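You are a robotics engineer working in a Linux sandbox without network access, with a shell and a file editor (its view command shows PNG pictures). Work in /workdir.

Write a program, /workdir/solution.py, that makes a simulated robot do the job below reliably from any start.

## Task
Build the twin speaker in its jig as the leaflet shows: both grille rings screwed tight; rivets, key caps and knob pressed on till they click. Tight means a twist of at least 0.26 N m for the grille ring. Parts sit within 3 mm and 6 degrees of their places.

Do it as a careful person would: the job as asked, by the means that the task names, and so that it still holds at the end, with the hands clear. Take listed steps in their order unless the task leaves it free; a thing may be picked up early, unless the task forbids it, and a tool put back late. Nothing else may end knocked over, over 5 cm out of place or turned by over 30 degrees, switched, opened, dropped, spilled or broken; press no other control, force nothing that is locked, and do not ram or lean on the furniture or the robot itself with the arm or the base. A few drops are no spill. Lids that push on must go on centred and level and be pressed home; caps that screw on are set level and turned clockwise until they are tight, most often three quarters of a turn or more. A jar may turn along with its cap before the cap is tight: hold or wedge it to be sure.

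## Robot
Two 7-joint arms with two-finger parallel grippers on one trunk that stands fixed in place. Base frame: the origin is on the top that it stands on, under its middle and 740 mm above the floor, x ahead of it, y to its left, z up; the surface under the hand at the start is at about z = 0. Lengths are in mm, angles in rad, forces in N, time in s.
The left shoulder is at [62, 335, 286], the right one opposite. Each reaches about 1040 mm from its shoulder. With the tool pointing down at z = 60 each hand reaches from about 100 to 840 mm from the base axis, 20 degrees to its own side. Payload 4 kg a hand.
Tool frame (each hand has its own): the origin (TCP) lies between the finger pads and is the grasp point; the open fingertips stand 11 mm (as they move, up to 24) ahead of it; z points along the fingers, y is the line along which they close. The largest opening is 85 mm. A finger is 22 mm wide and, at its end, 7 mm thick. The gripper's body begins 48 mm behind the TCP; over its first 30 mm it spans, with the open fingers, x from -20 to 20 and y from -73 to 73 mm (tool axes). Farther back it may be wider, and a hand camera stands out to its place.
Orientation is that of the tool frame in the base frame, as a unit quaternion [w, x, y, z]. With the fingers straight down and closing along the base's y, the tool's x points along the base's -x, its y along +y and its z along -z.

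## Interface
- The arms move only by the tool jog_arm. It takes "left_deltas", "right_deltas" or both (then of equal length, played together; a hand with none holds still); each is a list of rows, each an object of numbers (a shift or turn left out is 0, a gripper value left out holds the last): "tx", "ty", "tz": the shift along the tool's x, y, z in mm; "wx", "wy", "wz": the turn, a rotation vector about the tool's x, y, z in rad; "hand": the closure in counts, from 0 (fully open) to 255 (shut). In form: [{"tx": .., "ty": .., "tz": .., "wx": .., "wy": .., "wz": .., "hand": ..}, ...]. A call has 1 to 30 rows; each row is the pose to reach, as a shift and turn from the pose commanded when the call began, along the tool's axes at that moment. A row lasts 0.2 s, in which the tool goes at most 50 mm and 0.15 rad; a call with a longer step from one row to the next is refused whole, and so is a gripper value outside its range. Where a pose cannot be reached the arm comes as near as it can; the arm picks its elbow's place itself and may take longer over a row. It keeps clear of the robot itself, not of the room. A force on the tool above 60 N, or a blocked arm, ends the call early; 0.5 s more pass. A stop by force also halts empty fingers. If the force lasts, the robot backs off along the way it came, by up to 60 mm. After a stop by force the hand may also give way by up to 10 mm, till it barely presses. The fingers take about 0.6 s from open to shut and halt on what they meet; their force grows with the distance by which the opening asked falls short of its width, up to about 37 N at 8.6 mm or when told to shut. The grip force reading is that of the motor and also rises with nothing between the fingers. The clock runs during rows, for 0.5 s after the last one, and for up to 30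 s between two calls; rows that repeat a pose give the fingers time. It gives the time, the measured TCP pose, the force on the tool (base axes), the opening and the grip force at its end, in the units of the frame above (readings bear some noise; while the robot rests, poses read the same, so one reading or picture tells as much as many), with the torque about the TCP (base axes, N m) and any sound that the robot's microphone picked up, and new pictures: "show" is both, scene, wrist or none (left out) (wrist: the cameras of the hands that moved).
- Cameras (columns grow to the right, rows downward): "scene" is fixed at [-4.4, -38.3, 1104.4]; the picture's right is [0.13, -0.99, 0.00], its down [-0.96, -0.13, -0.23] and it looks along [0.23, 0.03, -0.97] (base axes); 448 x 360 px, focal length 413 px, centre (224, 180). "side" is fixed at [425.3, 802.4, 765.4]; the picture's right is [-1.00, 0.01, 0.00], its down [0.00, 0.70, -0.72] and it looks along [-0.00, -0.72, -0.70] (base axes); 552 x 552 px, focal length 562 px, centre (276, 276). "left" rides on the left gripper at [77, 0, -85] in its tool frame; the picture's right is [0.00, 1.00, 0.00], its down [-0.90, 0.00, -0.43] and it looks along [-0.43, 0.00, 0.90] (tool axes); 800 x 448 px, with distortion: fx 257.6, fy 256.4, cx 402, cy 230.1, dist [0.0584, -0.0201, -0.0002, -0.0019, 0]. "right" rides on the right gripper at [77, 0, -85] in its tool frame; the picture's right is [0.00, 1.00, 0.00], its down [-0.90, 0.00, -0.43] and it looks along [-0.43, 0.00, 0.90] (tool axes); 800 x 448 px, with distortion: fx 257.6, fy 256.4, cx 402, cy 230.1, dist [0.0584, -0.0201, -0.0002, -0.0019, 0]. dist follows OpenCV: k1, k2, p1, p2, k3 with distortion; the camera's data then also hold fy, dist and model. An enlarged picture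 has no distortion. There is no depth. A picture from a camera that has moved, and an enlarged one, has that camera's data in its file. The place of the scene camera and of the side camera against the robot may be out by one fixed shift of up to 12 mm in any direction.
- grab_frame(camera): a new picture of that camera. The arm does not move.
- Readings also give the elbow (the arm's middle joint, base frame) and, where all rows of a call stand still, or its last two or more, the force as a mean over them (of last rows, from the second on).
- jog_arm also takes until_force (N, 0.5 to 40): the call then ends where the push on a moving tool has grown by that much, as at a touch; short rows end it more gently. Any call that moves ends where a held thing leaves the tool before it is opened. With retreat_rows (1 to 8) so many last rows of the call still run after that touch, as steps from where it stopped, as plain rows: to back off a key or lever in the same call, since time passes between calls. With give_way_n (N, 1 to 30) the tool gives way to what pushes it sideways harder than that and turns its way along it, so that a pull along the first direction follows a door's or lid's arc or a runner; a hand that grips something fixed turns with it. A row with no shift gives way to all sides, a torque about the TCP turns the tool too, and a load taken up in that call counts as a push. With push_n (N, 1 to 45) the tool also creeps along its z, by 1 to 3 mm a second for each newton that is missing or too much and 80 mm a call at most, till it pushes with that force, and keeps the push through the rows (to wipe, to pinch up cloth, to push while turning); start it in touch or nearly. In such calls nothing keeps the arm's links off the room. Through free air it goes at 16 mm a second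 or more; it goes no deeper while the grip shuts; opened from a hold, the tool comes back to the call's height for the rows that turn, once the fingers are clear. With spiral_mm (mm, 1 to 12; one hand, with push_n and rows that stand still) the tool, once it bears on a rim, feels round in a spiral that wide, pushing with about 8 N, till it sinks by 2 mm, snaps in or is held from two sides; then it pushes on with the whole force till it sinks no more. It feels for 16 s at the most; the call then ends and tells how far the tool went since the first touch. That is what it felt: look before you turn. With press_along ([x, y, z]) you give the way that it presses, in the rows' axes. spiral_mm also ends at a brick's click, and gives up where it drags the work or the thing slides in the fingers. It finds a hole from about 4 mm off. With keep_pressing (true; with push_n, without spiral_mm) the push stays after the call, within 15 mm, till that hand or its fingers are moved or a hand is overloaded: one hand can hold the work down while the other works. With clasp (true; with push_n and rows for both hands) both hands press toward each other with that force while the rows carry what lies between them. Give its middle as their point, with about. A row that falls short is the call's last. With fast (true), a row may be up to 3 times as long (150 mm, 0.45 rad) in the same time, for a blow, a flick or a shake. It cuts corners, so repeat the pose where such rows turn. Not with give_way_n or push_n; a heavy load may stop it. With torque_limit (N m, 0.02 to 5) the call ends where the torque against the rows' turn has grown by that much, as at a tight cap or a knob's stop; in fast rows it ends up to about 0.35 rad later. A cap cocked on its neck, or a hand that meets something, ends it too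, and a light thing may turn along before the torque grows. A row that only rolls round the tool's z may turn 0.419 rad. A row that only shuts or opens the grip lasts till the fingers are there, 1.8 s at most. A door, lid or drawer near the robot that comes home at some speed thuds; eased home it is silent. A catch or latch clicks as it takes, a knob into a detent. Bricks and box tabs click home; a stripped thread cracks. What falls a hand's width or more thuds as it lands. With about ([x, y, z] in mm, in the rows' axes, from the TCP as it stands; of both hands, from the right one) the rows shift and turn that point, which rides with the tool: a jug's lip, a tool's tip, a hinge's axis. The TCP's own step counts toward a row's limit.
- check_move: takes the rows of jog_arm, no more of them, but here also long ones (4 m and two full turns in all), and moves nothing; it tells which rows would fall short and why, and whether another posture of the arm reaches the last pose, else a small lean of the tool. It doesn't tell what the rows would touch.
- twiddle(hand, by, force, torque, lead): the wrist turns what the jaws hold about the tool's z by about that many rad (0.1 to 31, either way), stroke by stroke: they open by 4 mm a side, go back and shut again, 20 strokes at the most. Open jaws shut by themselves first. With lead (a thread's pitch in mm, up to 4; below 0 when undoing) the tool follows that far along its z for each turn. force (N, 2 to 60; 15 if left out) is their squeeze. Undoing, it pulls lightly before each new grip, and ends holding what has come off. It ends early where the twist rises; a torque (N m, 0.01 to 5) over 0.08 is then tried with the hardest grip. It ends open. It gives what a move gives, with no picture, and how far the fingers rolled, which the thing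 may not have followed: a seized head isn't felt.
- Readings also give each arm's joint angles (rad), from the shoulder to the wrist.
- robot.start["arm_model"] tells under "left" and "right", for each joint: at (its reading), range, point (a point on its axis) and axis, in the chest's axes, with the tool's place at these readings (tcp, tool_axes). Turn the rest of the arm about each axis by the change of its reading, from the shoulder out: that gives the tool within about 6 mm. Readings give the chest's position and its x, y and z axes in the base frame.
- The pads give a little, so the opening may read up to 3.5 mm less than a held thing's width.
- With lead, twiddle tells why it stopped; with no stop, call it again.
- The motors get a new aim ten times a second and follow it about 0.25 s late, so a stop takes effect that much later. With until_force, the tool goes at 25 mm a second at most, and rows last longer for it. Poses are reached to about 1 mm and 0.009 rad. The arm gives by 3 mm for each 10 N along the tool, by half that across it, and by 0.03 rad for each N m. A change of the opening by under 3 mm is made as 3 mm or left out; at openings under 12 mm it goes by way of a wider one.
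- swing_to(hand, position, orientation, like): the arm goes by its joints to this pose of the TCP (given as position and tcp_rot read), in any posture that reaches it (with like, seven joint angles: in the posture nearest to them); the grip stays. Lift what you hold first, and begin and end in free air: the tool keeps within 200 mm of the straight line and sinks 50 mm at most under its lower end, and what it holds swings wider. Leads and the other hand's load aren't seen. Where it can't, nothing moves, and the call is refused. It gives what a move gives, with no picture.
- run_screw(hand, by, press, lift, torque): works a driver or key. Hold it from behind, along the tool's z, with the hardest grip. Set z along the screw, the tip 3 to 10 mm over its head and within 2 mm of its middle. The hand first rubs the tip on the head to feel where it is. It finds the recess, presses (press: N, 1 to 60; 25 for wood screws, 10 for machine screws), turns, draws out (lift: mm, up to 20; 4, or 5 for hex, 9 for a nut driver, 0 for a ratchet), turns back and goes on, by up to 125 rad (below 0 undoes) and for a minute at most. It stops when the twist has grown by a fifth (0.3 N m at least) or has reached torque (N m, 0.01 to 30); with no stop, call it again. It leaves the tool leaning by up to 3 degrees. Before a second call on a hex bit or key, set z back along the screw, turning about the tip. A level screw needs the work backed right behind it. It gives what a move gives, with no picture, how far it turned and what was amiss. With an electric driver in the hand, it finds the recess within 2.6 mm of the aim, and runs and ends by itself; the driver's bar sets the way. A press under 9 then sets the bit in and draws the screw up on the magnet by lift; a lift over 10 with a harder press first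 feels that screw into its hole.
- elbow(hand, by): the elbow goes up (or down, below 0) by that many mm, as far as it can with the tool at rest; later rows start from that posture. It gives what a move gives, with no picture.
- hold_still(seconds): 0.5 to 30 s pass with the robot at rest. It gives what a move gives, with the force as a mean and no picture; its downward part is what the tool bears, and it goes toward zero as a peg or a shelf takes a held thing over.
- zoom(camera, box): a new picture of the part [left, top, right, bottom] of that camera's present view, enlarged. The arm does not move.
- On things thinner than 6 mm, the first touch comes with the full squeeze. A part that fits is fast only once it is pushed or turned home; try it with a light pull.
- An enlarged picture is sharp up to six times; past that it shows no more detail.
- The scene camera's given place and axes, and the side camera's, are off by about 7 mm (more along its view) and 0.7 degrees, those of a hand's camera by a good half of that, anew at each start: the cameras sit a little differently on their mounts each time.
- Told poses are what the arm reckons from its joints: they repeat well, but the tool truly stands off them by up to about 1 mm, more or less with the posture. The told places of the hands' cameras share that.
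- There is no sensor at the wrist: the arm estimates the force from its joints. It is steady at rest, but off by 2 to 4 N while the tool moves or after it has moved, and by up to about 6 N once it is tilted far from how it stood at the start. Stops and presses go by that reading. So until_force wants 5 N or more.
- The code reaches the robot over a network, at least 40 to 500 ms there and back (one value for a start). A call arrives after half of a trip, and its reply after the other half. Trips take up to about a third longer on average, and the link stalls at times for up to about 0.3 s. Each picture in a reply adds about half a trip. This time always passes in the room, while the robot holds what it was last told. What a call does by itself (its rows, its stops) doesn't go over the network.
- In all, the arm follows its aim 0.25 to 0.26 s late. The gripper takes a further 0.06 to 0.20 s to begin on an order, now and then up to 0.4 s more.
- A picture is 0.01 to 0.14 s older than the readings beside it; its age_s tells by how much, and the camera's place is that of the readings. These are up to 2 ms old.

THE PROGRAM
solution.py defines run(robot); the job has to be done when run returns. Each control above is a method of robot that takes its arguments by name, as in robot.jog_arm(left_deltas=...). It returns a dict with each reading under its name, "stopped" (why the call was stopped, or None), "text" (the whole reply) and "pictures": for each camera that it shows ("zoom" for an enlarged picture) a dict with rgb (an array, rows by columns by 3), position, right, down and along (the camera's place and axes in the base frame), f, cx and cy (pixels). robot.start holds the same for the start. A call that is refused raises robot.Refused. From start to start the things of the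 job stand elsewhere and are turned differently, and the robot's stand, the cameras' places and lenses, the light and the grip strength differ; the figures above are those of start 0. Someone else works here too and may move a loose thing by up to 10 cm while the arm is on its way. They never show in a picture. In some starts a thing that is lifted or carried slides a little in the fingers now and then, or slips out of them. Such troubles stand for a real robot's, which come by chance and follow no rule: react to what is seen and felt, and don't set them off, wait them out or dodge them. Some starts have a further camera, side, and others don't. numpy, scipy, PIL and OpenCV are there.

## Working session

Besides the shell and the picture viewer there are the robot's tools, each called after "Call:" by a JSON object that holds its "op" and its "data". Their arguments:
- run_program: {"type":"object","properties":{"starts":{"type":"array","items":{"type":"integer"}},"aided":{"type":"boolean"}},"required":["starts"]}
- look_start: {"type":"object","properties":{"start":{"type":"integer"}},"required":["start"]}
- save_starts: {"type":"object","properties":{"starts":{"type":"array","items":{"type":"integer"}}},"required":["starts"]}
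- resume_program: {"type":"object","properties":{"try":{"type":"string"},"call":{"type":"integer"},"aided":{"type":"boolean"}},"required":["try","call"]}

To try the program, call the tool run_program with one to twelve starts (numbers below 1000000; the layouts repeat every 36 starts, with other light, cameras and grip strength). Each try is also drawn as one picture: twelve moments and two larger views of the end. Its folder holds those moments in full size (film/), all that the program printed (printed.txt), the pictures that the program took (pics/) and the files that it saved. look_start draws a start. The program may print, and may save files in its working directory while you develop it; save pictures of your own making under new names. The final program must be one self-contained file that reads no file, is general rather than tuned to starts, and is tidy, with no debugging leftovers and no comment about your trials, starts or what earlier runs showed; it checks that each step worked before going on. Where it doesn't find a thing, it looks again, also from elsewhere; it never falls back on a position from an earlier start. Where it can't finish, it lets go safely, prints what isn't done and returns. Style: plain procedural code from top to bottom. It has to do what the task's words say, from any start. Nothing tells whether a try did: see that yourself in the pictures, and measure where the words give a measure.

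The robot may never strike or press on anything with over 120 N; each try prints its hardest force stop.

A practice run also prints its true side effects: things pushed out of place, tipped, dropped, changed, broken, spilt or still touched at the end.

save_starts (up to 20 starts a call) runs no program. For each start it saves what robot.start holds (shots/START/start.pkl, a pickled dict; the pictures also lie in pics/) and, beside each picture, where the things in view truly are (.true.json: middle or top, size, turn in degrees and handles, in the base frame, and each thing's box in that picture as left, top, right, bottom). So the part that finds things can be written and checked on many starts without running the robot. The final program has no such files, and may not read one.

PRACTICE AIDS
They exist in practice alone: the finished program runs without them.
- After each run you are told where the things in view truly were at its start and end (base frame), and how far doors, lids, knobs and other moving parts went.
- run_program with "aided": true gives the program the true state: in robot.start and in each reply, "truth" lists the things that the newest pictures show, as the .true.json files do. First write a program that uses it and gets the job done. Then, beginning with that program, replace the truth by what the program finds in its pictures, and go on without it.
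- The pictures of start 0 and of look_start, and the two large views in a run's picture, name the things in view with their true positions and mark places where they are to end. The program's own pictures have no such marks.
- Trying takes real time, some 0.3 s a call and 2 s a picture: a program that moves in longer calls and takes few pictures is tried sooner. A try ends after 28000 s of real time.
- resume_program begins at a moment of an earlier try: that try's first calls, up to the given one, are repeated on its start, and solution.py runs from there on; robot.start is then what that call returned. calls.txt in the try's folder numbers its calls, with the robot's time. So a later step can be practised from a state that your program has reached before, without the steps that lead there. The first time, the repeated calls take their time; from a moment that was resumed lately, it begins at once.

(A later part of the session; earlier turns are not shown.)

View /workdir/v/a.png

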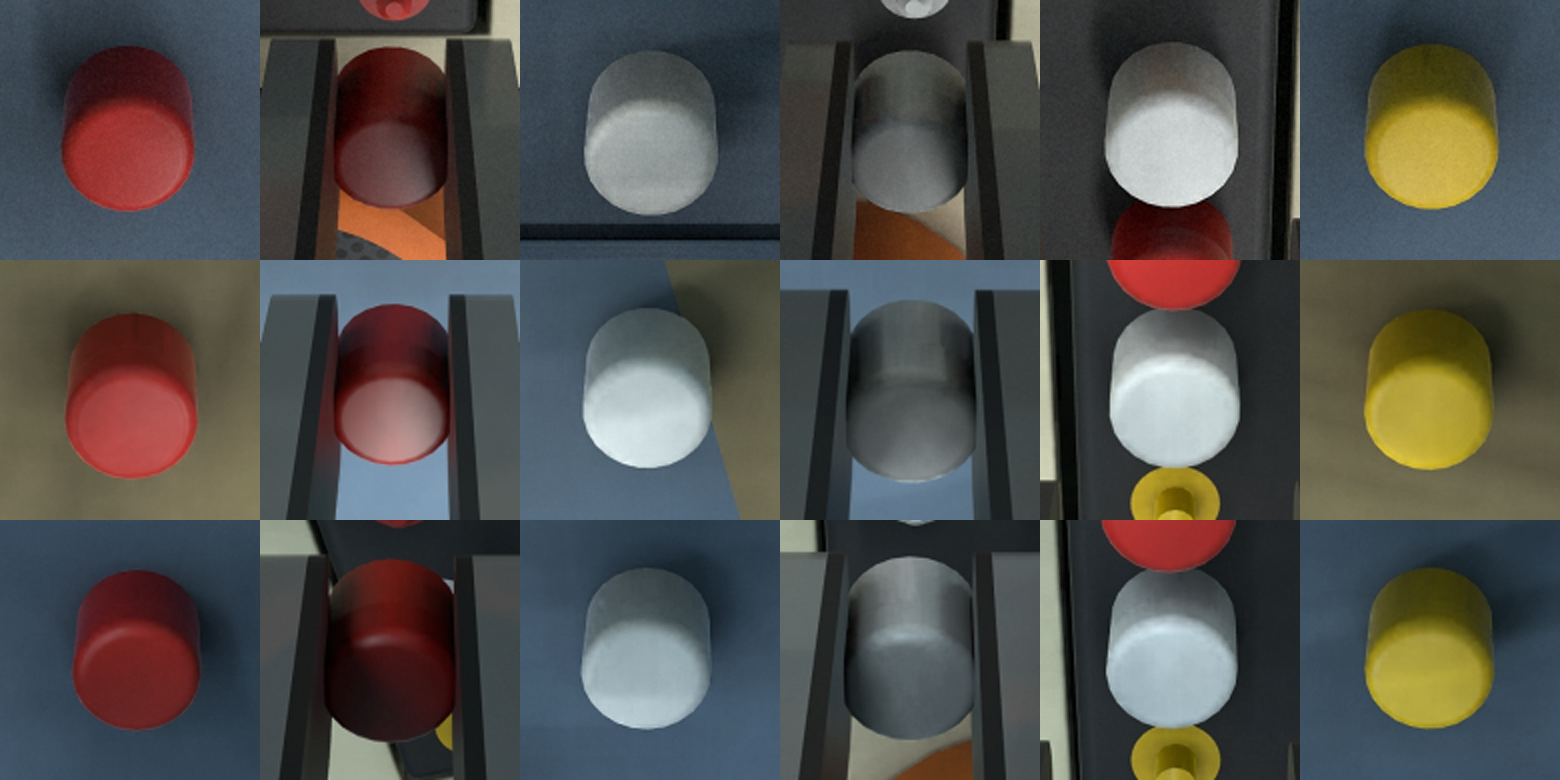

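```bash
cd /workdir; ls; wc -l src/*.py; cat build.sh; cat dbg.py
```

```text
ba.py
ba0.pkl
ba1.pkl
ba2.py
ba3.py
ba4.pkl
ba4.py
ba5.py
ba_cam.pkl
ba_tool.pkl
build.sh
cal0.pkl
cal17.pkl
cal18.pkl
cal22.pkl
cal31.pkl
cal34.pkl
cal4.pkl
cal6.pkl
dbg.py
dev.py
dev2.py
lg.py
lib0.py
log.txt
mont.py
ortho.py
pfit.py
pics
runs
sh.py
shots
solution.py
src
src_old1
start0
stats.py
t1.py
t10.py
t11.py
t12.py
t13.py
t14.py
t15.py
t16.py
t17.py
t2.py
t3.py
t4.py
t5.py
t6.py
t7.py
t8.py
t9.py
tri.py
v
x0.py
x1.py
x2.py
x3.py
x4.py
x5.py
x6.py
  305 src/a_core.py
   86 src/b_parts.py
  226 src/c_motion.py
  112 src/d_look.py
  186 src/e_find.py
  117 src/f_plan.py
  129 src/g_hand.py
  112 src/h_build.py
  127 src/i_job.py
 1400 total
#!/bin/bash
# build.sh x.py [checkpoint.pkl] : test build
cat src/*.py dbg.py > solution.py
if [ -n "$2" ]; then python3 -c "
import base64,zlib,pickle,sys
b=open('$2','rb').read(); print('BLOB =',repr(base64.b64encode(zlib.compress(b)).decode())); print('resume at call',pickle.loads(b)[0],file=sys.stderr)" >> solution.py; fi
cat $1 >> solution.py
cd /tmp && python3 -c "exec(open('/workdir/solution.py').read())"


import pickle, time, base64, zlib
LOG = open('log.txt', 'w', buffering=1)
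np.set_printoptions(precision=2, suppress=True, linewidth=170, legacy='1.25')
def log(*a): print(f"[{cell['reading']['clock']:.0f} #{CALLS[0]}]", *a, file=LOG)
CALLS = [0]
KEPT = {}
def keep(name, view):
    KEPT[name] = KEPT.get(name, 0) + 1
    name += '' if KEPT[name] == 1 else f'_{KEPT[name]}'
    ok, png = cv2.imencode('.png', view['rgb'][..., ::-1])
    pickle.dump({k: v for k, v in view.items() if k in ('hand','tool','pose','f','fy','cx','cy','dist')} | {'reading': {k: v for k, v in cell['reading'].items() if k not in ('pictures', 'truth')}, 'state': state()}, open(name + '.pkl', 'wb'))
    open(name + '.png', 'wb').write(png.tobytes())
def state():
    return {k: v for k, v in cell.items() if k not in ('robot', 'reading', 'room')}
def checkpoint(name):
    pickle.dump((CALLS[0], state()), open(f'cp_{name}.pkl', 'wb')); log('checkpoint', name)
def brief(h):
    r = cell['reading']
    log(' ', h, r[h+'_position'], 'F', r[h+'_contact_force'], 'T', r[h+'_torque'], 'w', r[h+'_width'], r[h+'_finger_force'])
def extra(r):
    return [l for l in r['text'].split('\n') if not l.startswith(('clock', 'left_', 'right_', 'chest', 'left joints', 'right joints')) and l.strip()]
class Counted:
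    def __init__(self, robot): self.r = robot; self.start = robot.start; self.Refused = robot.Refused
    def __getattr__(self, name):
        def call(**kw):
            CALLS[0] += 1
            try: r = getattr(self.r, name)(**kw)
            except self.Refused as e:
                log('REFUSED', name, e); raise
            if name not in ('zoom', 'grab_frame', 'check_move') and (r['stopped'] or extra(r)): log('   >>', name, [e.replace('the force on the tool changed by as much as was asked; the commanded pose now lies on the row\'s line, as far along as the tool got', 'UNTIL') for e in extra(r)], {k: r[k] for k in r if not k.startswith(('left','right','chest','stopped')) and k not in ('text','pictures','clock','truth')} or '')
            return r
        return call
def restore(robot, blob):
    n, st = pickle.loads(zlib.decompress(base64.b64decode(blob)))
    CALLS[0] = n
    cell.clear(); cell.update(st); cell.update(robot=Counted(robot), reading=robot.start); cell['room'] = make_room()
```

```bash
cd /workdir; cat src/a_core.py src/b_parts.py
```

```text
import cv2
import numpy as np
from scipy.optimize import least_squares
from scipy.spatial import ConvexHull
from scipy.spatial.transform import Rotation

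# ---------------------------------------------------------------- poses
# A pose is a 4 x 4 matrix; lengths are in mm.

X, Y, Z = np.eye(3)


def pose_of(rotation=None, position=(0, 0, 0)):
    pose = np.eye(4)
    if rotation is not None:
        pose[:3, :3] = rotation
    pose[:3, 3] = position
    return pose


def shift(x, y, z):
    return pose_of(None, (x, y, z))


def turn(vector):
    return pose_of(Rotation.from_rotvec(vector).as_matrix())


def flat_pose(x, y, z, yaw):
    return shift(x, y, z) @ turn(Z * yaw)


def inverse(pose):
    return pose_of(pose[:3, :3].T, -pose[:3, :3].T @ pose[:3, 3])


def apply(pose, points):
    return np.asarray(points, float) @ pose[:3, :3].T + pose[:3, 3]


def rotvec(pose):
    return Rotation.from_matrix(pose[:3, :3]).as_rotvec()


def yaw_of(pose):
    return np.arctan2(pose[1, 0], pose[0, 0])


def wrap(angle, period=2 * np.pi):
    return (angle + period / 2) % period - period / 2


def unit(vector):
    return vector / np.maximum(np.linalg.norm(vector, axis=-1, keepdims=True), 1e-9)


def nudged(pose, twist):
    """The pose shifted and turned along its own axes."""
    return pose @ shift(*twist[:3]) @ turn(twist[3:])


# ---------------------------------------------------------------- shapes
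# A shape is a set of convex solids, with outlines drawn on them.

def circle(radius, z, x=0.0, y=0.0, count=40):
    angles = np.arange(count) * 2 * np.pi / count
    return np.stack([x + radius * np.cos(angles), y + radius * np.sin(angles), np.full(count, float(z))], 1)


def rectangle(half_x, half_y, z, x=0.0, y=0.0):
    return np.array([[x + half_x * i, y + half_y * j, z] for i, j in ((1, 1), (-1, 1), (-1, -1), (1, -1))], float)


def lathe(profile, x=0.0, y=0.0, count=40):
    return np.vstack([circle(radius, z, x, y, count) for radius, z in profile])


def block(half_x, half_y, bottom, top, x=0.0, y=0.0):
    return np.vstack([rectangle(half_x, half_y, bottom, x, y), rectangle(half_x, half_y, top, x, y)])


def rounded_block(half_x, half_y, bottom, top, radius):
    ball = np.vstack([circle(np.cos(a), np.sin(a), count=12) for a in np.linspace(-1.45, 1.45, 7)]) * radius
    corners = block(half_x - radius, half_y - radius, bottom + radius, top - radius)
    middle = corners.mean(0)
    return np.vstack([c + ball[np.all(ball * (c - middle) > -1e-6, 1)] for c in corners])


def shape_of(solids, loops=(), lines=()):
    """Solids are point sets, loops closed outlines, lines single edges."""
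    points, bodies, edges, first = [], [], [], 0
    for cloud in solids:
        planes = np.unique(np.round(ConvexHull(cloud).equations, 4), axis=0)
        bodies.append((first + np.arange(len(cloud)), planes))
        points.append(cloud)
        first += len(cloud)
    for outline, closed in [(loop, True) for loop in loops] + [(line, False) for line in lines]:
        index = first + np.arange(len(outline))
        pairs = np.stack([index, np.roll(index, -1)], 1)
        edges.append(pairs if closed else pairs[:-1])
        points.append(np.asarray(outline, float))
        first += len(outline)
    return {"points": np.vstack(points), "bodies": bodies, "edges": edges}


def joined(pieces):
    """One shape made of (shape, pose) pairs."""
    whole, first = {"points": np.vstack([apply(pose, shape["points"]) for shape, pose in pieces]), "bodies": [], "edges": []}, 0
    for shape, pose in pieces:
        whole["bodies"] += [(index + first, planes @ inverse(pose)) for index, planes in shape["bodies"]]
        whole["edges"] += [pairs + first for pairs in shape["edges"]]
        first += len(shape["points"])
    return whole


# ---------------------------------------------------------------- pictures

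def project(view, points):
    local = apply(inverse(view["pose"]), points)
    depth = np.maximum(local[..., 2], 1.0)
    x, y = local[..., 0] / depth, local[..., 1] / depth
    if view["dist"] is not None:
        k1, k2, p1, p2, _ = view["dist"]
        r2 = np.minimum(x * x + y * y, 4.0)
        gain = 1 + k1 * r2 + k2 * r2 * r2
        x, y = x * gain + 2 * p1 * x * y + p2 * (r2 + 2 * x * x), y * gain + p1 * (r2 + 2 * y * y) + 2 * p2 * x * y
    return np.stack([view["cx"] + view["f"] * x, view["cy"] + view["fy"] * y], -1)


def sample(image, pixels):
    grid = np.asarray(pixels, np.float32)
    flat = grid.reshape(-1, 2)
    padded = np.vstack([flat, np.zeros((-len(flat) % 256, 2), np.float32)]).reshape(-1, 256, 2)
    values = cv2.remap(image, padded, None, cv2.INTER_LINEAR, borderMode=cv2.BORDER_REPLICATE)
    return values.reshape((-1,) + image.shape[2:])[:len(flat)].reshape(grid.shape[:-1] + image.shape[2:])


def in_picture(view, pixels, margin=3):
    height, width = view["rgb"].shape[:2]
    return np.all((pixels > margin) & (pixels < [width - 1 - margin, height - 1 - margin]), -1)


def gradients(view):
    """Colour gradients in units of the picture's grain."""
    memo = view["memo"]
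    if "gradients" not in memo:
        image = cv2.GaussianBlur(np.sqrt(view["rgb"].astype(np.float32) + 8), (0, 0), 1.2)
        across, down = cv2.Sobel(image, cv2.CV_32F, 1, 0), cv2.Sobel(image, cv2.CV_32F, 0, 1)
        grain = max(np.percentile(np.sqrt((across ** 2 + down ** 2).sum(2)), 40), 0.06)
        memo["gradients"] = across / grain, down / grain
    return memo["gradients"]


def edge_strength(across, down, normals):
    """How clearly, from 0 to 1, an edge with these normals shows."""
    nx, ny = normals[..., :1], normals[..., 1:]
    square = ((across * nx + down * ny) ** 2).sum(-1) - 2 * ((across * ny - down * nx) ** 2).sum(-1)
    return np.sqrt(np.maximum(square, 0))


def hidden(shape, points, eye, slack=0.25):
    """Which points (in the shape's frame) lie behind one of its solids, seen from the eye."""
    covered = np.zeros(len(points), bool)
    rays = eye - points
    squares = (rays ** 2).sum(1)
    for index, planes in shape["bodies"]:
        cloud = shape["points"][index]
        middle = (cloud.min(0) + cloud.max(0)) / 2
        reach = np.linalg.norm(cloud - middle, axis=1).max() + max(-slack, 0)
        along = np.clip(((middle - points) * rays).sum(1) / squares, 0, 1)
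        near = np.flatnonzero(~covered & (np.linalg.norm(points + along[:, None] * rays - middle, axis=1) < reach))
        if len(near):
            outside = points[near] @ planes[:, :3].T + planes[:, 3] + slack
            rate = rays[near] @ planes[:, :3].T
            rate[np.abs(rate) < 1e-9] = 1e-9
            crossing = -outside / rate
            enter = np.where(rate < 0, crossing, 0).max(1)
            leave = np.where(rate > 0, crossing, 1).min(1)
            covered[near] = np.maximum(enter, 0) < leave
    return covered


def uncovered(view, points, covers, slack=-1.0):
    """Which points (base frame) show in the picture, past the given (shape, pose) pairs."""
    seen = in_picture(view, project(view, points)) & (apply(inverse(view["pose"]), points)[:, 2] > 20)
    for shape, pose in covers:
        back = inverse(pose)
        seen[seen] = ~hidden(shape, apply(back, points[seen]), apply(back, view["pose"][:3, 3]), slack)
    return seen


def edge_points(shape, pose, view, count=500):
    """Evenly spread points on the edges of a shape that show, with their normals in the picture."""
    pixels = project(view, apply(pose, shape["points"]))
    edges = list(shape["edges"])
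    for index, _ in shape["bodies"]:
        rim = index[cv2.convexHull(pixels[index].astype(np.float32), returnPoints=False)[:, 0]]
        edges.append(np.stack([rim, np.roll(rim, -1)], 1))
    edges = np.vstack(edges)
    steps = pixels[edges[:, 1]] - pixels[edges[:, 0]]
    lengths = np.linalg.norm(steps, axis=1) + 1e-9
    ends = np.cumsum(lengths)
    marks = np.arange(0.5, ends[-1], max(ends[-1] / count, 1.5))
    which = np.searchsorted(ends, marks)
    share = (1 - (ends[which] - marks) / lengths[which])[:, None]
    points = shape["points"][edges[which, 0]] * (1 - share) + shape["points"][edges[which, 1]] * share
    normals = steps[which, ::-1] * [1, -1] / lengths[which, None]
    keep = uncovered(view, apply(pose, points), view["covers"])
    keep[keep] = ~hidden(shape, points[keep], apply(inverse(pose), view["pose"][:3, 3]))
    return points[keep], normals[keep], (edges[which][keep], share[keep])


def nearest_edges(view, pixels, normals, reach):
    """For each point the offset along its normal to the likeliest edge, and that edge's clearness."""
    offsets = np.arange(-np.ceil(reach) - 1, np.ceil(reach) + 1.1, 0.5)
    grid = pixels[:, None] + offsets[None, :, None] * normals[:, None]
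    strength = edge_strength(*(sample(g, grid) for g in gradients(view)), normals[:, None])
    left, middle, right = strength[:, :-2], strength[:, 1:-1], strength[:, 2:]
    clear = np.clip((middle - 1.5) / (middle + 3), 0, 1) * ((middle >= left) & (middle > right))
    best = np.argmax(clear * np.exp(-(offsets[1:-1] / reach) ** 2), 1)
    rows = np.arange(len(best))
    a, b, c = left[rows, best], middle[rows, best], right[rows, best]
    return offsets[1:-1][best] + 0.25 * np.clip((a - c) / np.minimum(a - 2 * b + c, -1e-6), -1, 1), clear[rows, best]


def refine(shape, pose, views, freedom, reaches=(6, 4, 3, 2, 2), count=600):
    """Fit a shape's edges to the pictures. freedom holds the likely error along and about each of its
    axes, 0 for a fixed one. Returns the pose and the share of its edges that were found."""
    free = np.flatnonzero(freedom)
    scale = np.asarray(freedom, float)[free]
    twist = np.zeros(6)
    found = 0.0
    for reach in reaches:
        current = nudged(pose, twist)
        rows, gaps, weights = [], [], []
        for view in views:
            points, normals, _ = edge_points(shape, current, view, count)
            if len(points) < 8:
                continue
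            pixels = project(view, apply(current, points))
            gap, clear = nearest_edges(view, pixels, normals, reach)
            moved = [project(view, apply(nudged(pose, twist + 1e-3 * np.eye(6)[k]), points)) for k in free]
            rows.append(np.stack([((m - pixels) * normals).sum(1) * 1e3 for m in moved], 1) * scale)
            gaps.append(gap)
            weights.append(clear)
        if not rows:
            return pose, 0.0
        rows, gaps, clear = np.vstack(rows), np.concatenate(gaps), np.concatenate(weights)
        step = np.zeros(len(free))
        for _ in range(4):
            weight = 0.1 * clear / (1 + ((gaps - rows @ step) / (0.4 * reach)) ** 2) ** 2
            step = np.linalg.solve(rows.T @ (rows * weight[:, None]) + np.eye(len(free)),
                                   rows.T @ (gaps * weight) - twist[free] / scale)
        twist[free] += step * scale
        found = np.mean((np.abs(gaps - rows @ step) < 2.0) & (clear > 0.15))
    return nudged(pose, twist), found


def edge_maps(view, blur):
    """Pictures of thin edges, one for each of 12 directions, widened by blur pixels."""
    memo = view["memo"]
    if "ridges" not in memo:
        across, down = gradients(view)
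        xx, yy, xy = (across ** 2).sum(2), (down ** 2).sum(2), (across * down).sum(2)
        angle = 0.5 * np.arctan2(2 * xy, xx - yy)
        size = np.sqrt(np.sqrt((xx - yy) ** 2 + 4 * xy ** 2))
        grid = np.stack(np.meshgrid(np.arange(size.shape[1]), np.arange(size.shape[0])), -1).astype(np.float32)
        normal = np.stack([np.cos(angle), np.sin(angle)], -1)
        ahead, behind = (cv2.remap(size, grid + side * normal, None, cv2.INTER_LINEAR) for side in (1, -1))
        memo["ridges"] = np.clip((size - 2) / (size + 3), 0, 1) * ((size >= ahead) & (size >= behind)), angle
    blur = int(max(1, round(blur)))
    if memo.get("blur") != blur:
        ridges, angle = memo["ridges"]
        kernel = cv2.getStructuringElement(cv2.MORPH_ELLIPSE, (2 * blur + 1, 2 * blur + 1))
        memo["blur"], memo["maps"] = blur, np.stack([
            cv2.GaussianBlur(cv2.dilate(ridges * (np.abs(wrap(angle - k * np.pi / 12, np.pi)) < 0.27), kernel), (0, 0), 0.6 * blur)
            for k in range(12)])
    return memo["maps"]


def ranked(shape, poses, view, span, step, axes=(X, Y)):
    """Slide each pose along two axes, by up to span, to where the shape's edges fit best.
    Gives (score, pose) pairs, the best first."""
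    line = np.arange(-span, span + step / 2, step)
    grid = np.stack(np.meshgrid(line, line), -1).reshape(-1, 2)
    height, width = view["rgb"].shape[:2]
    results = []
    for pose in poses:
        points, normals, _ = edge_points(shape, pose, view, 350)
        if len(points) < 8:
            results.append((0.0, pose))
            continue
        points = apply(pose, points)
        pixels = project(view, points)
        slopes = np.stack([project(view, points + axis) - pixels for axis in axes], 1)
        maps = edge_maps(view, 0.6 * step * np.median(np.linalg.norm(slopes, axis=2).max(1)))
        spots = np.rint(pixels + np.einsum("gk,nkc->gnc", grid, slopes)).astype(int)
        kinds = np.rint(np.arctan2(normals[:, 1], normals[:, 0]) * 12 / np.pi).astype(int) % 12
        scores = maps[kinds, np.clip(spots[..., 1], 0, height - 1), np.clip(spots[..., 0], 0, width - 1)].mean(1)
        results.append((scores.max(), shift(*(grid[scores.argmax()] @ np.array(axes))) @ pose))
    return sorted(results, key=lambda result: -result[0])


def search(shape, poses, view, span, step, axes=(X, Y)):
    return ranked(shape, poses, view, span, step, axes)[0][1]


# ---------------------------------------------------------------- the kit
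# Each part's frame lies under its middle, with x away from the robot once it is built in.

CORNERS = [(36, 101.1), (-36, 101.1), (-36, -101.1), (36, -101.1)]
POSTS = [(30, 31), (30, -31), (-30, 31), (-30, -31), (-12, -31)]
PINS = [(30, 31), (-12, -31)]
POCKETS = [(0, 68), (0, -68)]
COLLARS = [(0, 66.15), (0, -66.15)]
STEMS = {"red key cap": (-16, 18), "white key cap": (-16, 0), "yellow key cap": (-16, -18)}
SHAFT = (12, 0)
PUSH_FITS = ("push rivet", *STEMS, "knob")
THREAD_PITCH, THREAD_DEPTH, TIGHTENING_TORQUE = 3.0, 4.5, 0.45
WALLS = [(1.8, 114.7, s * 47.9, 0) for s in (1, -1)] + [(49.7, 1.8, 0, s * 112.9) for s in (1, -1)]
RIBS = ([(11.9, 1.1, 0, s * y) for s in (1, -1) for y in (90.5, 45.3, 21.7)]
        + [(1.1, 11.9, s * x, y) for s in (1, -1) for x, y in ((36.5, 0), (25.3, 68), (25.3, -68))])

SHAPES = {
    "housing": shape_of(
        [block(48, 113, 7, 11.9)] + [block(a, b, 6, 53.3, x, y) for a, b, x, y in WALLS]
        + [block(a, b, 12, 15, x, y) for a, b, x, y in RIBS]
        + [lathe([(8.6, 12), (8.6, 47.9)], *at, 32) for at in CORNERS]
        + [lathe([(3.9, 12), (3.9, 35)], *at, 24) for at in POSTS]
        + [lathe([(2.05, 35), (2.05, 40.7), (1.05, 42.2)], *at, 16) for at in PINS],
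        [circle(radius, 47.9, *at) for at in CORNERS for radius in (8.6, 3.3)]
        + [circle(3.9, 35, *at, 24) for at in POSTS] + [rectangle(46.1, 111.1, 12)]),
    "felt pad": shape_of([rounded_block(23, 20, 0, 15.9, 3)]),
    "battery pack": shape_of([rounded_block(34, 19, 0, 19.1, 7)]),
    "amplifier board": shape_of(
        [block(37, 37, 0, 1.6), rounded_block(26.9, 26, -0.4, 20.9, 2),
         lathe([(3.05, 20.9), (3.05, 27.4), (1.75, 28.9)], *SHAFT, 16)]
        + [lathe([(2.15, 20.9), (2.15, 25.8), (1.15, 27)], *at, 16) for at in STEMS.values()],
        [rectangle(37, 37, 1.6), circle(1.75, 28.9, *SHAFT, 16)] + [circle(2.8, 1.6, *at, 20) for at in PINS]
        + [circle(5.1, 21, *at, 24) for at in STEMS.values()]),
    "front panel": shape_of(
        [block(45.35, 110.5, 0, 4.6)] + [lathe([(24.4, 4.6), (24.4, 12.75)], *at) for at in COLLARS],
        [rectangle(45.35, 110.5, 4.6), rectangle(28.6, 27.6, 4.6)] + [circle(4, 4.6, *at, 24) for at in CORNERS]
        + [circle(radius, 12.75, *at) for at in COLLARS for radius in (24.4, 21.4)]),
    "push rivet": shape_of([lathe([(5.2, 0), (6.5, 0.5), (7, 1.8), (7, 11)]), lathe([(3, 11), (3, 21.7), (1.8, 23)])],
                           [circle(7, 11)]),
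    "speaker driver": shape_of([lathe([(15.1, 0), (15.1, 12.6)]), lathe([(14.7, 12.6), (19, 24.4)]),
                                lathe([(23.85, 24.4), (23.85, 33.3)])], [circle(23.85, 33.3)]),
    "grille ring": shape_of([lathe([(28.95, 0), (28.95, 18.2), (26, 19.9)])], [circle(28.95, 18.2), circle(23.9, 19.9)]),
    "knob": shape_of([lathe([(10.9, 0), (10.9, 15.6), (10.5, 16.6), (9.5, 17)])]),
    "rack": shape_of([block(16, 70, 0, 15.5)],
                     [rectangle(16, 70, 15.5)] + [circle(3.6, 15.5, 0, y, 20) for y in (-54, -18, 18, 54)]),
    "jig": shape_of([block(70, 140, 0, 7)] + [block(4, 75, 7, 22, s * 53.5) for s in (1, -1)]
                    + [block(35, 4, 7, 22, 0, s * 118.5) for s in (1, -1)]),
    "leaflet": shape_of([np.vstack([block(3, 211, 0, 2, 3), block(2, 211, 262, 265, 152)]), block(99, 207, 0, 2, 99),
                         np.vstack([block(90, 150, 0, 2, 100), block(2, 150, 190, 200, 120)])]),
    **dict.fromkeys(STEMS, shape_of([lathe([(6.55, 0), (6.55, 10.75), (6.2, 11.65), (5.3, 12)])])),
}

# For each kind, in the order of looking for it: its colour, the half sizes and the height of the patch
# that it shows from above, and the turn after which it looks the same (0 for a round one).
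LOOKS = {
    "housing": ("teal", 50, 115, 50, np.pi), "front panel": ("light", 45, 110, 4, np.pi), "rack": ("light", 16, 70, 14, np.pi),
    "amplifier board": ("green", 37, 37, 2, 2 * np.pi), "grille ring": ("orange", 29, 29, 16, 0),
    "battery pack": ("blue", 34, 19, 12, np.pi), "speaker driver": ("dark", 24, 24, 28, 0),
    "felt pad": ("light", 23, 20, 12, np.pi), "red key cap": ("red", 6.7, 6.7, 8, 0), "yellow key cap": ("yellow", 6.7, 6.7, 8, 0),
    "knob": ("grey", 11, 11, 16, 0), "white key cap": ("light", 6.7, 6.7, 11, 0), "push rivet": ("dark", 7, 7, 7, 0),
}

# Ways to take each part: where (x, y), the turns of the tool, the width there, and the height of the
# fingertips for building it in and for only moving it.
ALONG, ACROSS = (0, np.pi), (np.pi / 2, -np.pi / 2)
GRIPS = {
    "felt pad": [((0, 0), ACROSS, 46, 5.5, 2), ((0, 0), ALONG, 40, 5.5, 2)],
    "battery pack": [((7, 0), ALONG, 38, 5, 2), ((0, 0), ACROSS, 68, 5, 2)],
    "amplifier board": [((2, 0), ALONG, 52, 9.5, 7), ((0, 0), ACROSS, 53.8, 9.5, 7)],
    "front panel": [(COLLARS[0], ALONG, 48.8, 5.6, 5.6)],
    "push rivet": [((0, 0), (0,), 6, 12.5, 12.5)], "speaker driver": [((0, 0), (0,), 48, 25.8, 18)],
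    "grille ring": [((0, 0), (0,), 58, 9, 3)], "knob": [((0, 0), (0,), 21.9, 4, 2)],
    **dict.fromkeys(STEMS, [((0, 0), (0,), 13.3, 2.5, 1.5)]),
}

# The leaflet's steps: the part, what it goes on, and its place there.
STEPS = ([("felt pad", "housing", shift(*at, 12)) for at in POCKETS]
         + [("battery pack", "housing", shift(0, 0, 12)), ("amplifier board", "housing", shift(0, 0, 35)),
            ("front panel", "housing", shift(0, 0, 48.2))]
         + [("push rivet", "housing", shift(*at, 63.9) @ turn(Y * np.pi)) for at in CORNERS]
         + [("speaker driver", "front panel", shift(*at, -11.6)) for at in COLLARS]
         + [("grille ring", "front panel", shift(*at, 10.2)) for at in COLLARS]
         + [(cap, "amplifier board", shift(*at, 21)) for cap, at in STEMS.items()]
         + [("knob", "amplifier board", shift(*SHAFT, 21))])
```

```bash
cd /workdir; cat src/c_motion.py src/d_look.py
```

```text
# ---------------------------------------------------------------- the robot

HANDS = ("left", "right")
SIDE = {"left": 1, "right": -1}
DOWN = turn(Y * np.pi)
UPPER_ARM, FOREARM, WRIST = 420.9, 314.4, 309.5
MOUNT = pose_of(Rotation.from_matrix([[0, -0.9015, -0.4328], [1, 0, 0], [0, -0.4328, 0.9015]]).as_matrix(), (77, 0, -85))

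cell = {}


def other(hand):
    return HANDS[hand == "left"]


def read(hand, name):
    return cell["reading"][f"{hand}_{name}"]


def tool(hand):
    w, x, y, z = read(hand, "tcp_rot")
    return pose_of(Rotation.from_quat([x, y, z, w]).as_matrix(), read(hand, "position"))


def shoulder(hand):
    return cell["shoulder"][hand]


def pointing_down(point, yaw, lean=0.0):
    return flat_pose(*point, yaw) @ turn(Y * lean) @ DOWN


def raised(pose, by):
    return shift(0, 0, by) @ pose


def joints_for(hand, pose):
    """The joint angles for a tool pose with the elbow up, or None where a joint has too little room left."""
    wrist = apply(pose, -WRIST * Z) - shoulder(hand)
    bend = np.arccos(np.clip((wrist @ wrist - UPPER_ARM ** 2 - FOREARM ** 2) / (2 * UPPER_ARM * FOREARM), -1, 1))
    bearing = np.arctan2(wrist[1], wrist[0])
    slope = np.arctan2(np.hypot(*wrist[:2]), wrist[2]) - np.arctan2(FOREARM * np.sin(bend), UPPER_ARM + FOREARM * np.cos(bend))
    local = (inverse(turn(Z * bearing) @ turn(Y * (slope + bend))) @ pose)[:3, :3]
    twist, nod, roll = np.arctan2(local[1, 2], local[0, 2]), np.arccos(np.clip(local[2, 2], -1, 1)), np.arctan2(-local[2, 1], local[2, 0])
    if not (0.45 < bend < 2.5 and 0.15 < nod < 1.97 and abs(twist) < 2.8 and abs(roll) < 2.85 and abs(bearing) < 2.4):
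        return None
    return np.array([-SIDE[hand] * bearing, slope, 0, bend, SIDE[hand] * twist, nod, SIDE[hand] * roll])


def tool_at(hand, joints):
    pose = shift(*shoulder(hand)) @ turn(Z * -SIDE[hand] * joints[0])
    for length, nod, twist in zip((UPPER_ARM, FOREARM, WRIST), joints[1::2], joints[2::2]):
        pose = pose @ turn(Y * nod) @ flat_pose(0, 0, length, SIDE[hand] * twist)
    return pose @ turn(Z * np.pi)


def tip_of(width):
    """How far the fingertips stand ahead of the TCP at this opening."""
    return np.sqrt(57.5 ** 2 - (width / 2 - 5.7) ** 2) - 33.1


def counts_of(width):
    return float(np.interp(width, [0, 6, 12.1, 18.2, 34.9, 52.3, 85.2], [255, 240, 220, 200, 150, 100, 0]))


def note(hand, reading, aim=None):
    """Rows count from the pose last commanded, which isn't told: it is reckoned from the moves,
    and held to the mean of the readings."""
    cell["reading"] = reading
    error = np.eye(4) if aim is None else inverse(aim) @ tool(hand)
    error = np.r_[error[:3, 3], rotvec(error)]
    if aim is None or reading["stopped"] or np.linalg.norm(error * [1, 1, 1, 120, 120, 120]) > 2.5:
        cell["aim"][hand], cell["samples"][hand] = tool(hand), 0
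    else:
        cell["samples"][hand] += 1
        cell["aim"][hand] = nudged(aim, error / min(cell["samples"][hand], 6))
    return reading


def move(hand, pose, width=None, pace=25.0, rests=0, **options):
    """Go straight to a pose at so many mm a row, and stay there for some more rows."""
    step = inverse(cell["aim"][hand]) @ pose
    step = np.r_[step[:3, 3], rotvec(step)]
    count = min(int(max(np.linalg.norm(step[:3]) / pace, np.linalg.norm(step[3:]) / 0.14)) + 1, 30 - rests)
    rows = [dict(zip(("tx", "ty", "tz", "wx", "wy", "wz"), map(float, step * min(k / count, 1))))
            for k in range(1, count + rests + 1)]
    if width is not None:
        rows = [dict(row, hand=counts_of(width)) for row in rows]
    return note(hand, cell["robot"].jog_arm(**{hand + "_deltas": rows}, **options), None if "push_n" in options else pose)


def set_fingers(hand, width):
    move(hand, cell["aim"][hand], width)
    return read(hand, "width")


def swing(hand, pose):
    x, y, z, w = map(float, Rotation.from_matrix(pose[:3, :3]).as_quat())
    reading = cell["robot"].swing_to(hand=hand, position=pose[:3, 3].tolist(), orientation=[w, x, y, z],
                                     like=joints_for(hand, pose).tolist())
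    cell["samples"][hand] = 1
    return note(hand, reading, pose)


# ---------------------------------------------------------------- room to move

def gripper_solids(width):
    """Wrist, cameras, palm, and each finger's links, bone and pad, as pairs of rectangles in the tool's frame."""
    tip, gap = tip_of(width), width / 2
    solids = [block(44, 44, -350, -100), block(32, 46, -125, -75, 70), block(22, 30, -135, -85, -42),
              block(30, 48, -190, -140, 65), block(38, 38, -100, -78), block(20, 73, -95, -62), block(20, 30, -62, -48)]
    for side in (1, -1):
        solids += [np.vstack([rectangle(20, 36, -62, 0, side * 36), rectangle(20, 16, tip - 48, 0, side * (gap + 16))]),
                   np.vstack([rectangle(20, 16, tip - 48, 0, side * (gap + 16)), rectangle(13, 8, tip - 37, 0, side * (gap + 8))]),
                   np.vstack([rectangle(8, 5, tip - 38, 0, side * (gap + 10)), rectangle(8, 1, tip - 4, 0, side * (gap + 7))]),
                   block(11, 3.4, tip - 38, tip - 4, 0, side * (gap + 3.4)),
                   np.vstack([rectangle(11, 3.4, tip - 4, 0, side * (gap + 3.4)), rectangle(8, 3.4, tip, 0, side * (gap + 3.4))])]
    return solids


def gripper_points(width):
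    """Points all over the gripper's surface, closest on the fingers."""
    clouds = []
    for solid in gripper_solids(width):
        corners = solid[[2, 3, 1, 0, 6, 7, 5, 4]].reshape(2, 2, 2, 3)
        spacing = np.interp(solid[:, 2].max(), [-100, -40, 0], [22, 9, 4])
        shares = [np.linspace(0, 1, int(size / spacing) + 2) for size in np.ptp(solid, axis=0)[::-1]]
        cloud = np.einsum("ai,bj,ck,ijkd->abcd", *(np.stack([1 - s, s], 1) for s in shares), corners)
        skin = np.ones(cloud.shape[:3], bool)
        skin[1:-1, 1:-1, 1:-1] = False
        clouds.append(cloud[skin])
    return np.vstack(clouds)


def robot_pieces():
    """The arms' bases and the camera post between them."""
    base = shape_of([lathe([(48, 0), (48, 200)], count=20), lathe([(62, 200), (62, 345)], count=20)])
    post = shape_of([lathe([(52, 0), (52, 70)], count=20), block(85, 32, 60, 125, -20), block(60, 35, 125, 1000, -25)])
    return [(base, shift(*shoulder(hand)[:2], 0)) for hand in HANDS] + [(post, np.eye(4))]


def pieces_of(things):
    return [(SHAPES[thing["kind"]], thing["pose"]) for thing in things]


def obstacles(hand, leaving_out=None):
    """All that this hand has to keep clear of, as convex solids with their bounds."""
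    pieces = cell["room"] + pieces_of(t for t in cell["fixed"] + cell["built"] + cell["loose"] if t is not leaving_out)
    whole = joined(pieces + [(shape_of(gripper_solids(read(other(hand), "width"))), tool(other(hand)))])
    bounds = np.array([[whole["points"][index].min(0), whole["points"][index].max(0)] for index, _ in whole["bodies"]])
    return bounds, [planes for _, planes in whole["bodies"]]


def clearance(points, solids, enough=25.0):
    """The least distance from the points to the solids, as far as it is under enough."""
    bounds, planes = solids
    for k in np.flatnonzero(np.all((bounds[:, 0] < points.max(0) + enough) & (bounds[:, 1] > points.min(0) - enough), 1)):
        near = points[np.all((points > bounds[k, 0] - enough) & (points < bounds[k, 1] + enough), 1)]
        if len(near):
            enough = min(enough, max((near @ planes[k][:, :3].T + planes[k][:, 3]).max(1).min(), 0))
    return enough


def legs(hand, start, end):
    """The way between two poses as legs, each straight for the joints and hardly sagging. None if out of reach."""
    first, last = joints_for(hand, start), joints_for(hand, end)
    if first is None or last is None:
        return None
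    way = [tool_at(hand, first + s * (last - first)) for s in np.linspace(0, 1, 2 * int(np.abs(last - first).max() / 0.14) + 3)]
    off = (start[:3, 3] + end[:3, 3]) / 2 - way[len(way) // 2][:3, 3]
    if off[2] < 20 and np.linalg.norm(off) < 140:
        return [way[:-1] + [end]]
    middle = shift(*off) @ way[len(way) // 2]
    if joints_for(hand, middle) is None:
        middle = raised(way[len(way) // 2], max(off[2], 0))
    halves = legs(hand, start, middle), legs(hand, middle, end)
    return halves[0] + halves[1] if all(halves) else None


def route_to(hand, pose):
    """The lowest clear way to a pose: up, and across in legs to above it. None where there is none."""
    points, solids = gripper_points(read(hand, "width"))[::3], obstacles(hand)
    if cell["held"][hand]:
        points = np.vstack([points, apply(cell["held"][hand]["grip"], SHAPES[cell["held"][hand]["kind"]]["points"])])
    for room in (32, 20, 10):
        for height in (70, 100, 130, 170, 220, 280, 345):
            route = legs(hand, *(raised(end, max(height - end[2, 3], 0)) for end in (tool(hand), pose)))
            if route and all(clearance(apply(step, points), solids, room) >= room for leg in route for step in leg):
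                return route
    return None


def follow(hand, leg):
    """Swing along a leg. While the robot refuses that, as it may close to its own base, jog some of the way."""
    for pose in leg[3:-1:3] + leg[-1:]:
        try:
            return not swing(hand, leg[-1])["stopped"]
        except cell["robot"].Refused:
            if move(hand, pose)["stopped"]:
                return False
    return True


def travel(hand, pose):
    """Go to a pose by a clear way. Tells whether the hand got there."""
    route = route_to(hand, pose)
    if route is None:
        return False
    rise = route[0][0][2, 3] - tool(hand)[2, 3]
    if rise > 4 and move(hand, raised(tool(hand), rise))["stopped"]:
        return False
    if not all(follow(hand, leg) for leg in route):
        return False
    if route[-1][-1][2, 3] > pose[2, 3]:
        move(hand, pose)
    return np.linalg.norm(tool(hand)[:3, 3] - pose[:3, 3]) < 4


def rest_pose(hand):
    return pointing_down(shoulder(hand) * [1, 1, 0] + [340, 130 * SIDE[hand], 345], np.pi)


def park(hand):
    return np.linalg.norm(tool(hand)[:3, 3] - rest_pose(hand)[:3, 3]) < 10 or travel(hand, rest_pose(hand))


# ---------------------------------------------------------------- the hand cameras

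def finger_shape(width):
    """The finger pads as the hand's camera sees them."""
    tip, angles = tip_of(width), np.linspace(0, np.pi / 2, 6)
    corner = np.stack([6.8 + 4.2 * np.cos(angles), tip - 6 + 6 * np.sin(angles)], 1)
    outline = np.vstack([[[11, tip - 37.4]], corner, (corner * [-1, 1])[::-1], [[-11, tip - 37.4]]])
    solids, lines = [], []
    for side in (1, -1):
        inner, seam, outer = (np.insert(outline, 1, side * (width / 2 + depth), 1) for depth in (0, 1.44, 6.53))
        solids.append(np.vstack([inner, outer]))
        lines += [seam[:7], outer[:7], np.array([seam[0], outer[0]])]
    return shape_of(solids, (), lines)


def view_from(hand, picture):
    return {"hand": hand, "tool": tool(hand), "pose": tool(hand) @ cell["mount"][hand], "rgb": picture["rgb"],
            "f": picture["f"], "fy": picture.get("fy", picture["f"]), "cx": picture["cx"], "cy": picture["cy"],
            "dist": picture.get("dist"), "memo": {}, "covers": [(shape_of(gripper_solids(read(hand, "width"))[6:]), tool(hand))]}


def enlarge(hand, middle, power):
    half = np.array([400, 224]) / np.clip(power, 1, 6)
    middle = np.clip(middle, half, [800, 448] - half)
    box = [float(v) for v in np.r_[middle - half, middle + half]]
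    return view_from(hand, cell["robot"].zoom(camera=hand, box=box)["pictures"]["zoom"])


def reduced(view, scale):
    scale = min(round(16 * scale) / 16, 1)
    rgb = cv2.resize(view["rgb"], None, fx=scale, fy=scale, interpolation=cv2.INTER_AREA)
    return dict(view, rgb=rgb, f=view["f"] * scale, fy=view["fy"] * scale, memo={},
                cx=(view["cx"] + 0.5) * scale - 0.5, cy=(view["cy"] + 0.5) * scale - 0.5)


def look(hand, points, margin, covers=()):
    """An enlarged picture of these points, with a margin in mm round them, at five pixels to the mm at most.
    covers are (shape, pose) pairs that may hide something in it."""
    lens = view_from(hand, cell["lens"][hand])
    around = margin * np.array([X, -X, Y, -Y]) @ lens["pose"][:3, :3].T
    pixels = project(lens, (np.reshape(points, (-1, 1, 3)) + around).reshape(-1, 3))
    low, high = np.clip(pixels.min(0), 0, [800, 448]), np.clip(pixels.max(0), 0, [800, 448])
    view = enlarge(hand, (low + high) / 2, np.min([800, 448] / np.maximum(high - low, 1)))
    view["covers"] += covers
    return reduced(view, 5 * np.linalg.norm(np.reshape(points, (-1, 3)).mean(0) - view["pose"][:3, 3]) / view["f"])


def looking_at(point, distance, yaw, lean=0.0):
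    """The tool pose whose camera sees the point straight along the tool's z."""
    return pointing_down(point, yaw, lean) @ shift(-77, 0, 85 - distance)


def points_of(thing):
    return apply(thing["pose"], SHAPES[thing["kind"]]["points"])


def sighting(shape, poses, view, span, step, freedom):
    """Fit a shape, and give some of its points with the pixels where they show."""
    pose, found = refine(shape, search(shape, poses, view, span, step), [view], freedom, (6, 4, 3, 2, 2))
    points = edge_points(shape, pose, view, 120)[0]
    return {"view": view, "points": points, "pixels": project(view, apply(pose, points)), "found": found}


def solve_mount(housings, fingers, housing):
    """The camera's place on the hand, and the housing's, that explain the good sightings best."""
    housings, fingers = ([s for s in group if s["found"] > 0.88 * max(t["found"] for t in group)] for group in (housings, fingers))

    def errors(x):
        mount, place = nudged(MOUNT, x[:6]), nudged(housing, [*x[6:9], 0, 0, x[9]])
        gaps = [project(dict(s["view"], pose=s["view"]["tool"] @ mount), apply(place, s["points"])) - s["pixels"] for s in housings]
        gaps += [project(dict(s["view"], pose=mount), s["points"]) - s["pixels"] for s in fingers]
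        return np.r_[np.vstack(gaps).ravel(), x[:6] / [2, 2, 2, 0.004, 0.004, 0.004], 3 * place[2, 3]]

    x = least_squares(errors, np.zeros(10), x_scale=[1, 1, 1, 0.01, 0.01, 0.01, 1, 1, 1, 0.01], loss="soft_l1").x
    return nudged(MOUNT, x[:6]), nudged(housing, [*x[6:9], 0, 0, x[9]])


def fit_mount(housing_views, finger_views, housing):
    """Fit the housing and the fingers, coarsely and then finely. Also gives the worst share of edges found."""
    mount, pads = MOUNT, finger_shape(85.2)
    for span, steps in ((20, (-1, 0, 1)), (6, (0,)), (3, (0,))):
        poses = [housing @ flat_pose(0, 0, 6 * i, 0.02 * j) for i in steps for j in steps]
        housings = [sighting(SHAPES["housing"], poses, dict(view, pose=view["tool"] @ mount), span, max(span / 12, 0.75),
                             [4, 4, 4, 0.007, 0.007, 0.01]) for view in housing_views]
        poses = [shift(0, 0, z) for z in np.arange(-4, 5) * span / 10]
        fingers = [sighting(pads, poses, dict(view, pose=mount, covers=[]), span / 2, max(span / 30, 0.3),
                            [2, 2, 2, 0.005, 0.005, 0.01]) for view in finger_views]
        mount, housing = solve_mount(housings, fingers, housing)
        log('calib', np.array([s['found'] for s in housings+fingers]), (inverse(MOUNT)@mount)[:3,3], 1e3*rotvec(inverse(MOUNT)@mount), housing[:3,3], round(1e3*yaw_of(housing),1))  #DBG
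    return mount, housing, min(np.median([s["found"] for s in group]) for group in (housings, fingers))


def calibrate(hand):
    """Learn how the camera sits on the hand, from the housing seen from several sides and from the fingers."""
    housing = cell["housing"]
    toward = housing["pose"][:3, 3] - shoulder(hand)
    housing_views, finger_views = [], []
    for rolls in ((-2.3, -0.9, 0.7, 2.3), (1.5, 0, -1.5)):
        for k, roll in enumerate(rolls):
            pose = looking_at(apply(housing["pose"], 35 * Z), (340, 230)[k % 2], np.arctan2(toward[1], toward[0]) + np.pi + roll)
            if travel(hand, pose @ shift(25, 0, 0)):
                housing_views.append(look(hand, points_of(housing), 15))
                if k % 2 == 0:
                    finger_views.append(look(hand, apply(tool(hand), finger_shape(85.2)["points"]), 4))
        if len(housing_views) >= 3 and finger_views:
            mount, pose, found = fit_mount(housing_views, finger_views, housing["pose"])
            if found > 0.7:
                cell["mount"][hand], housing["pose"] = mount, pose
                return True
    return False
```

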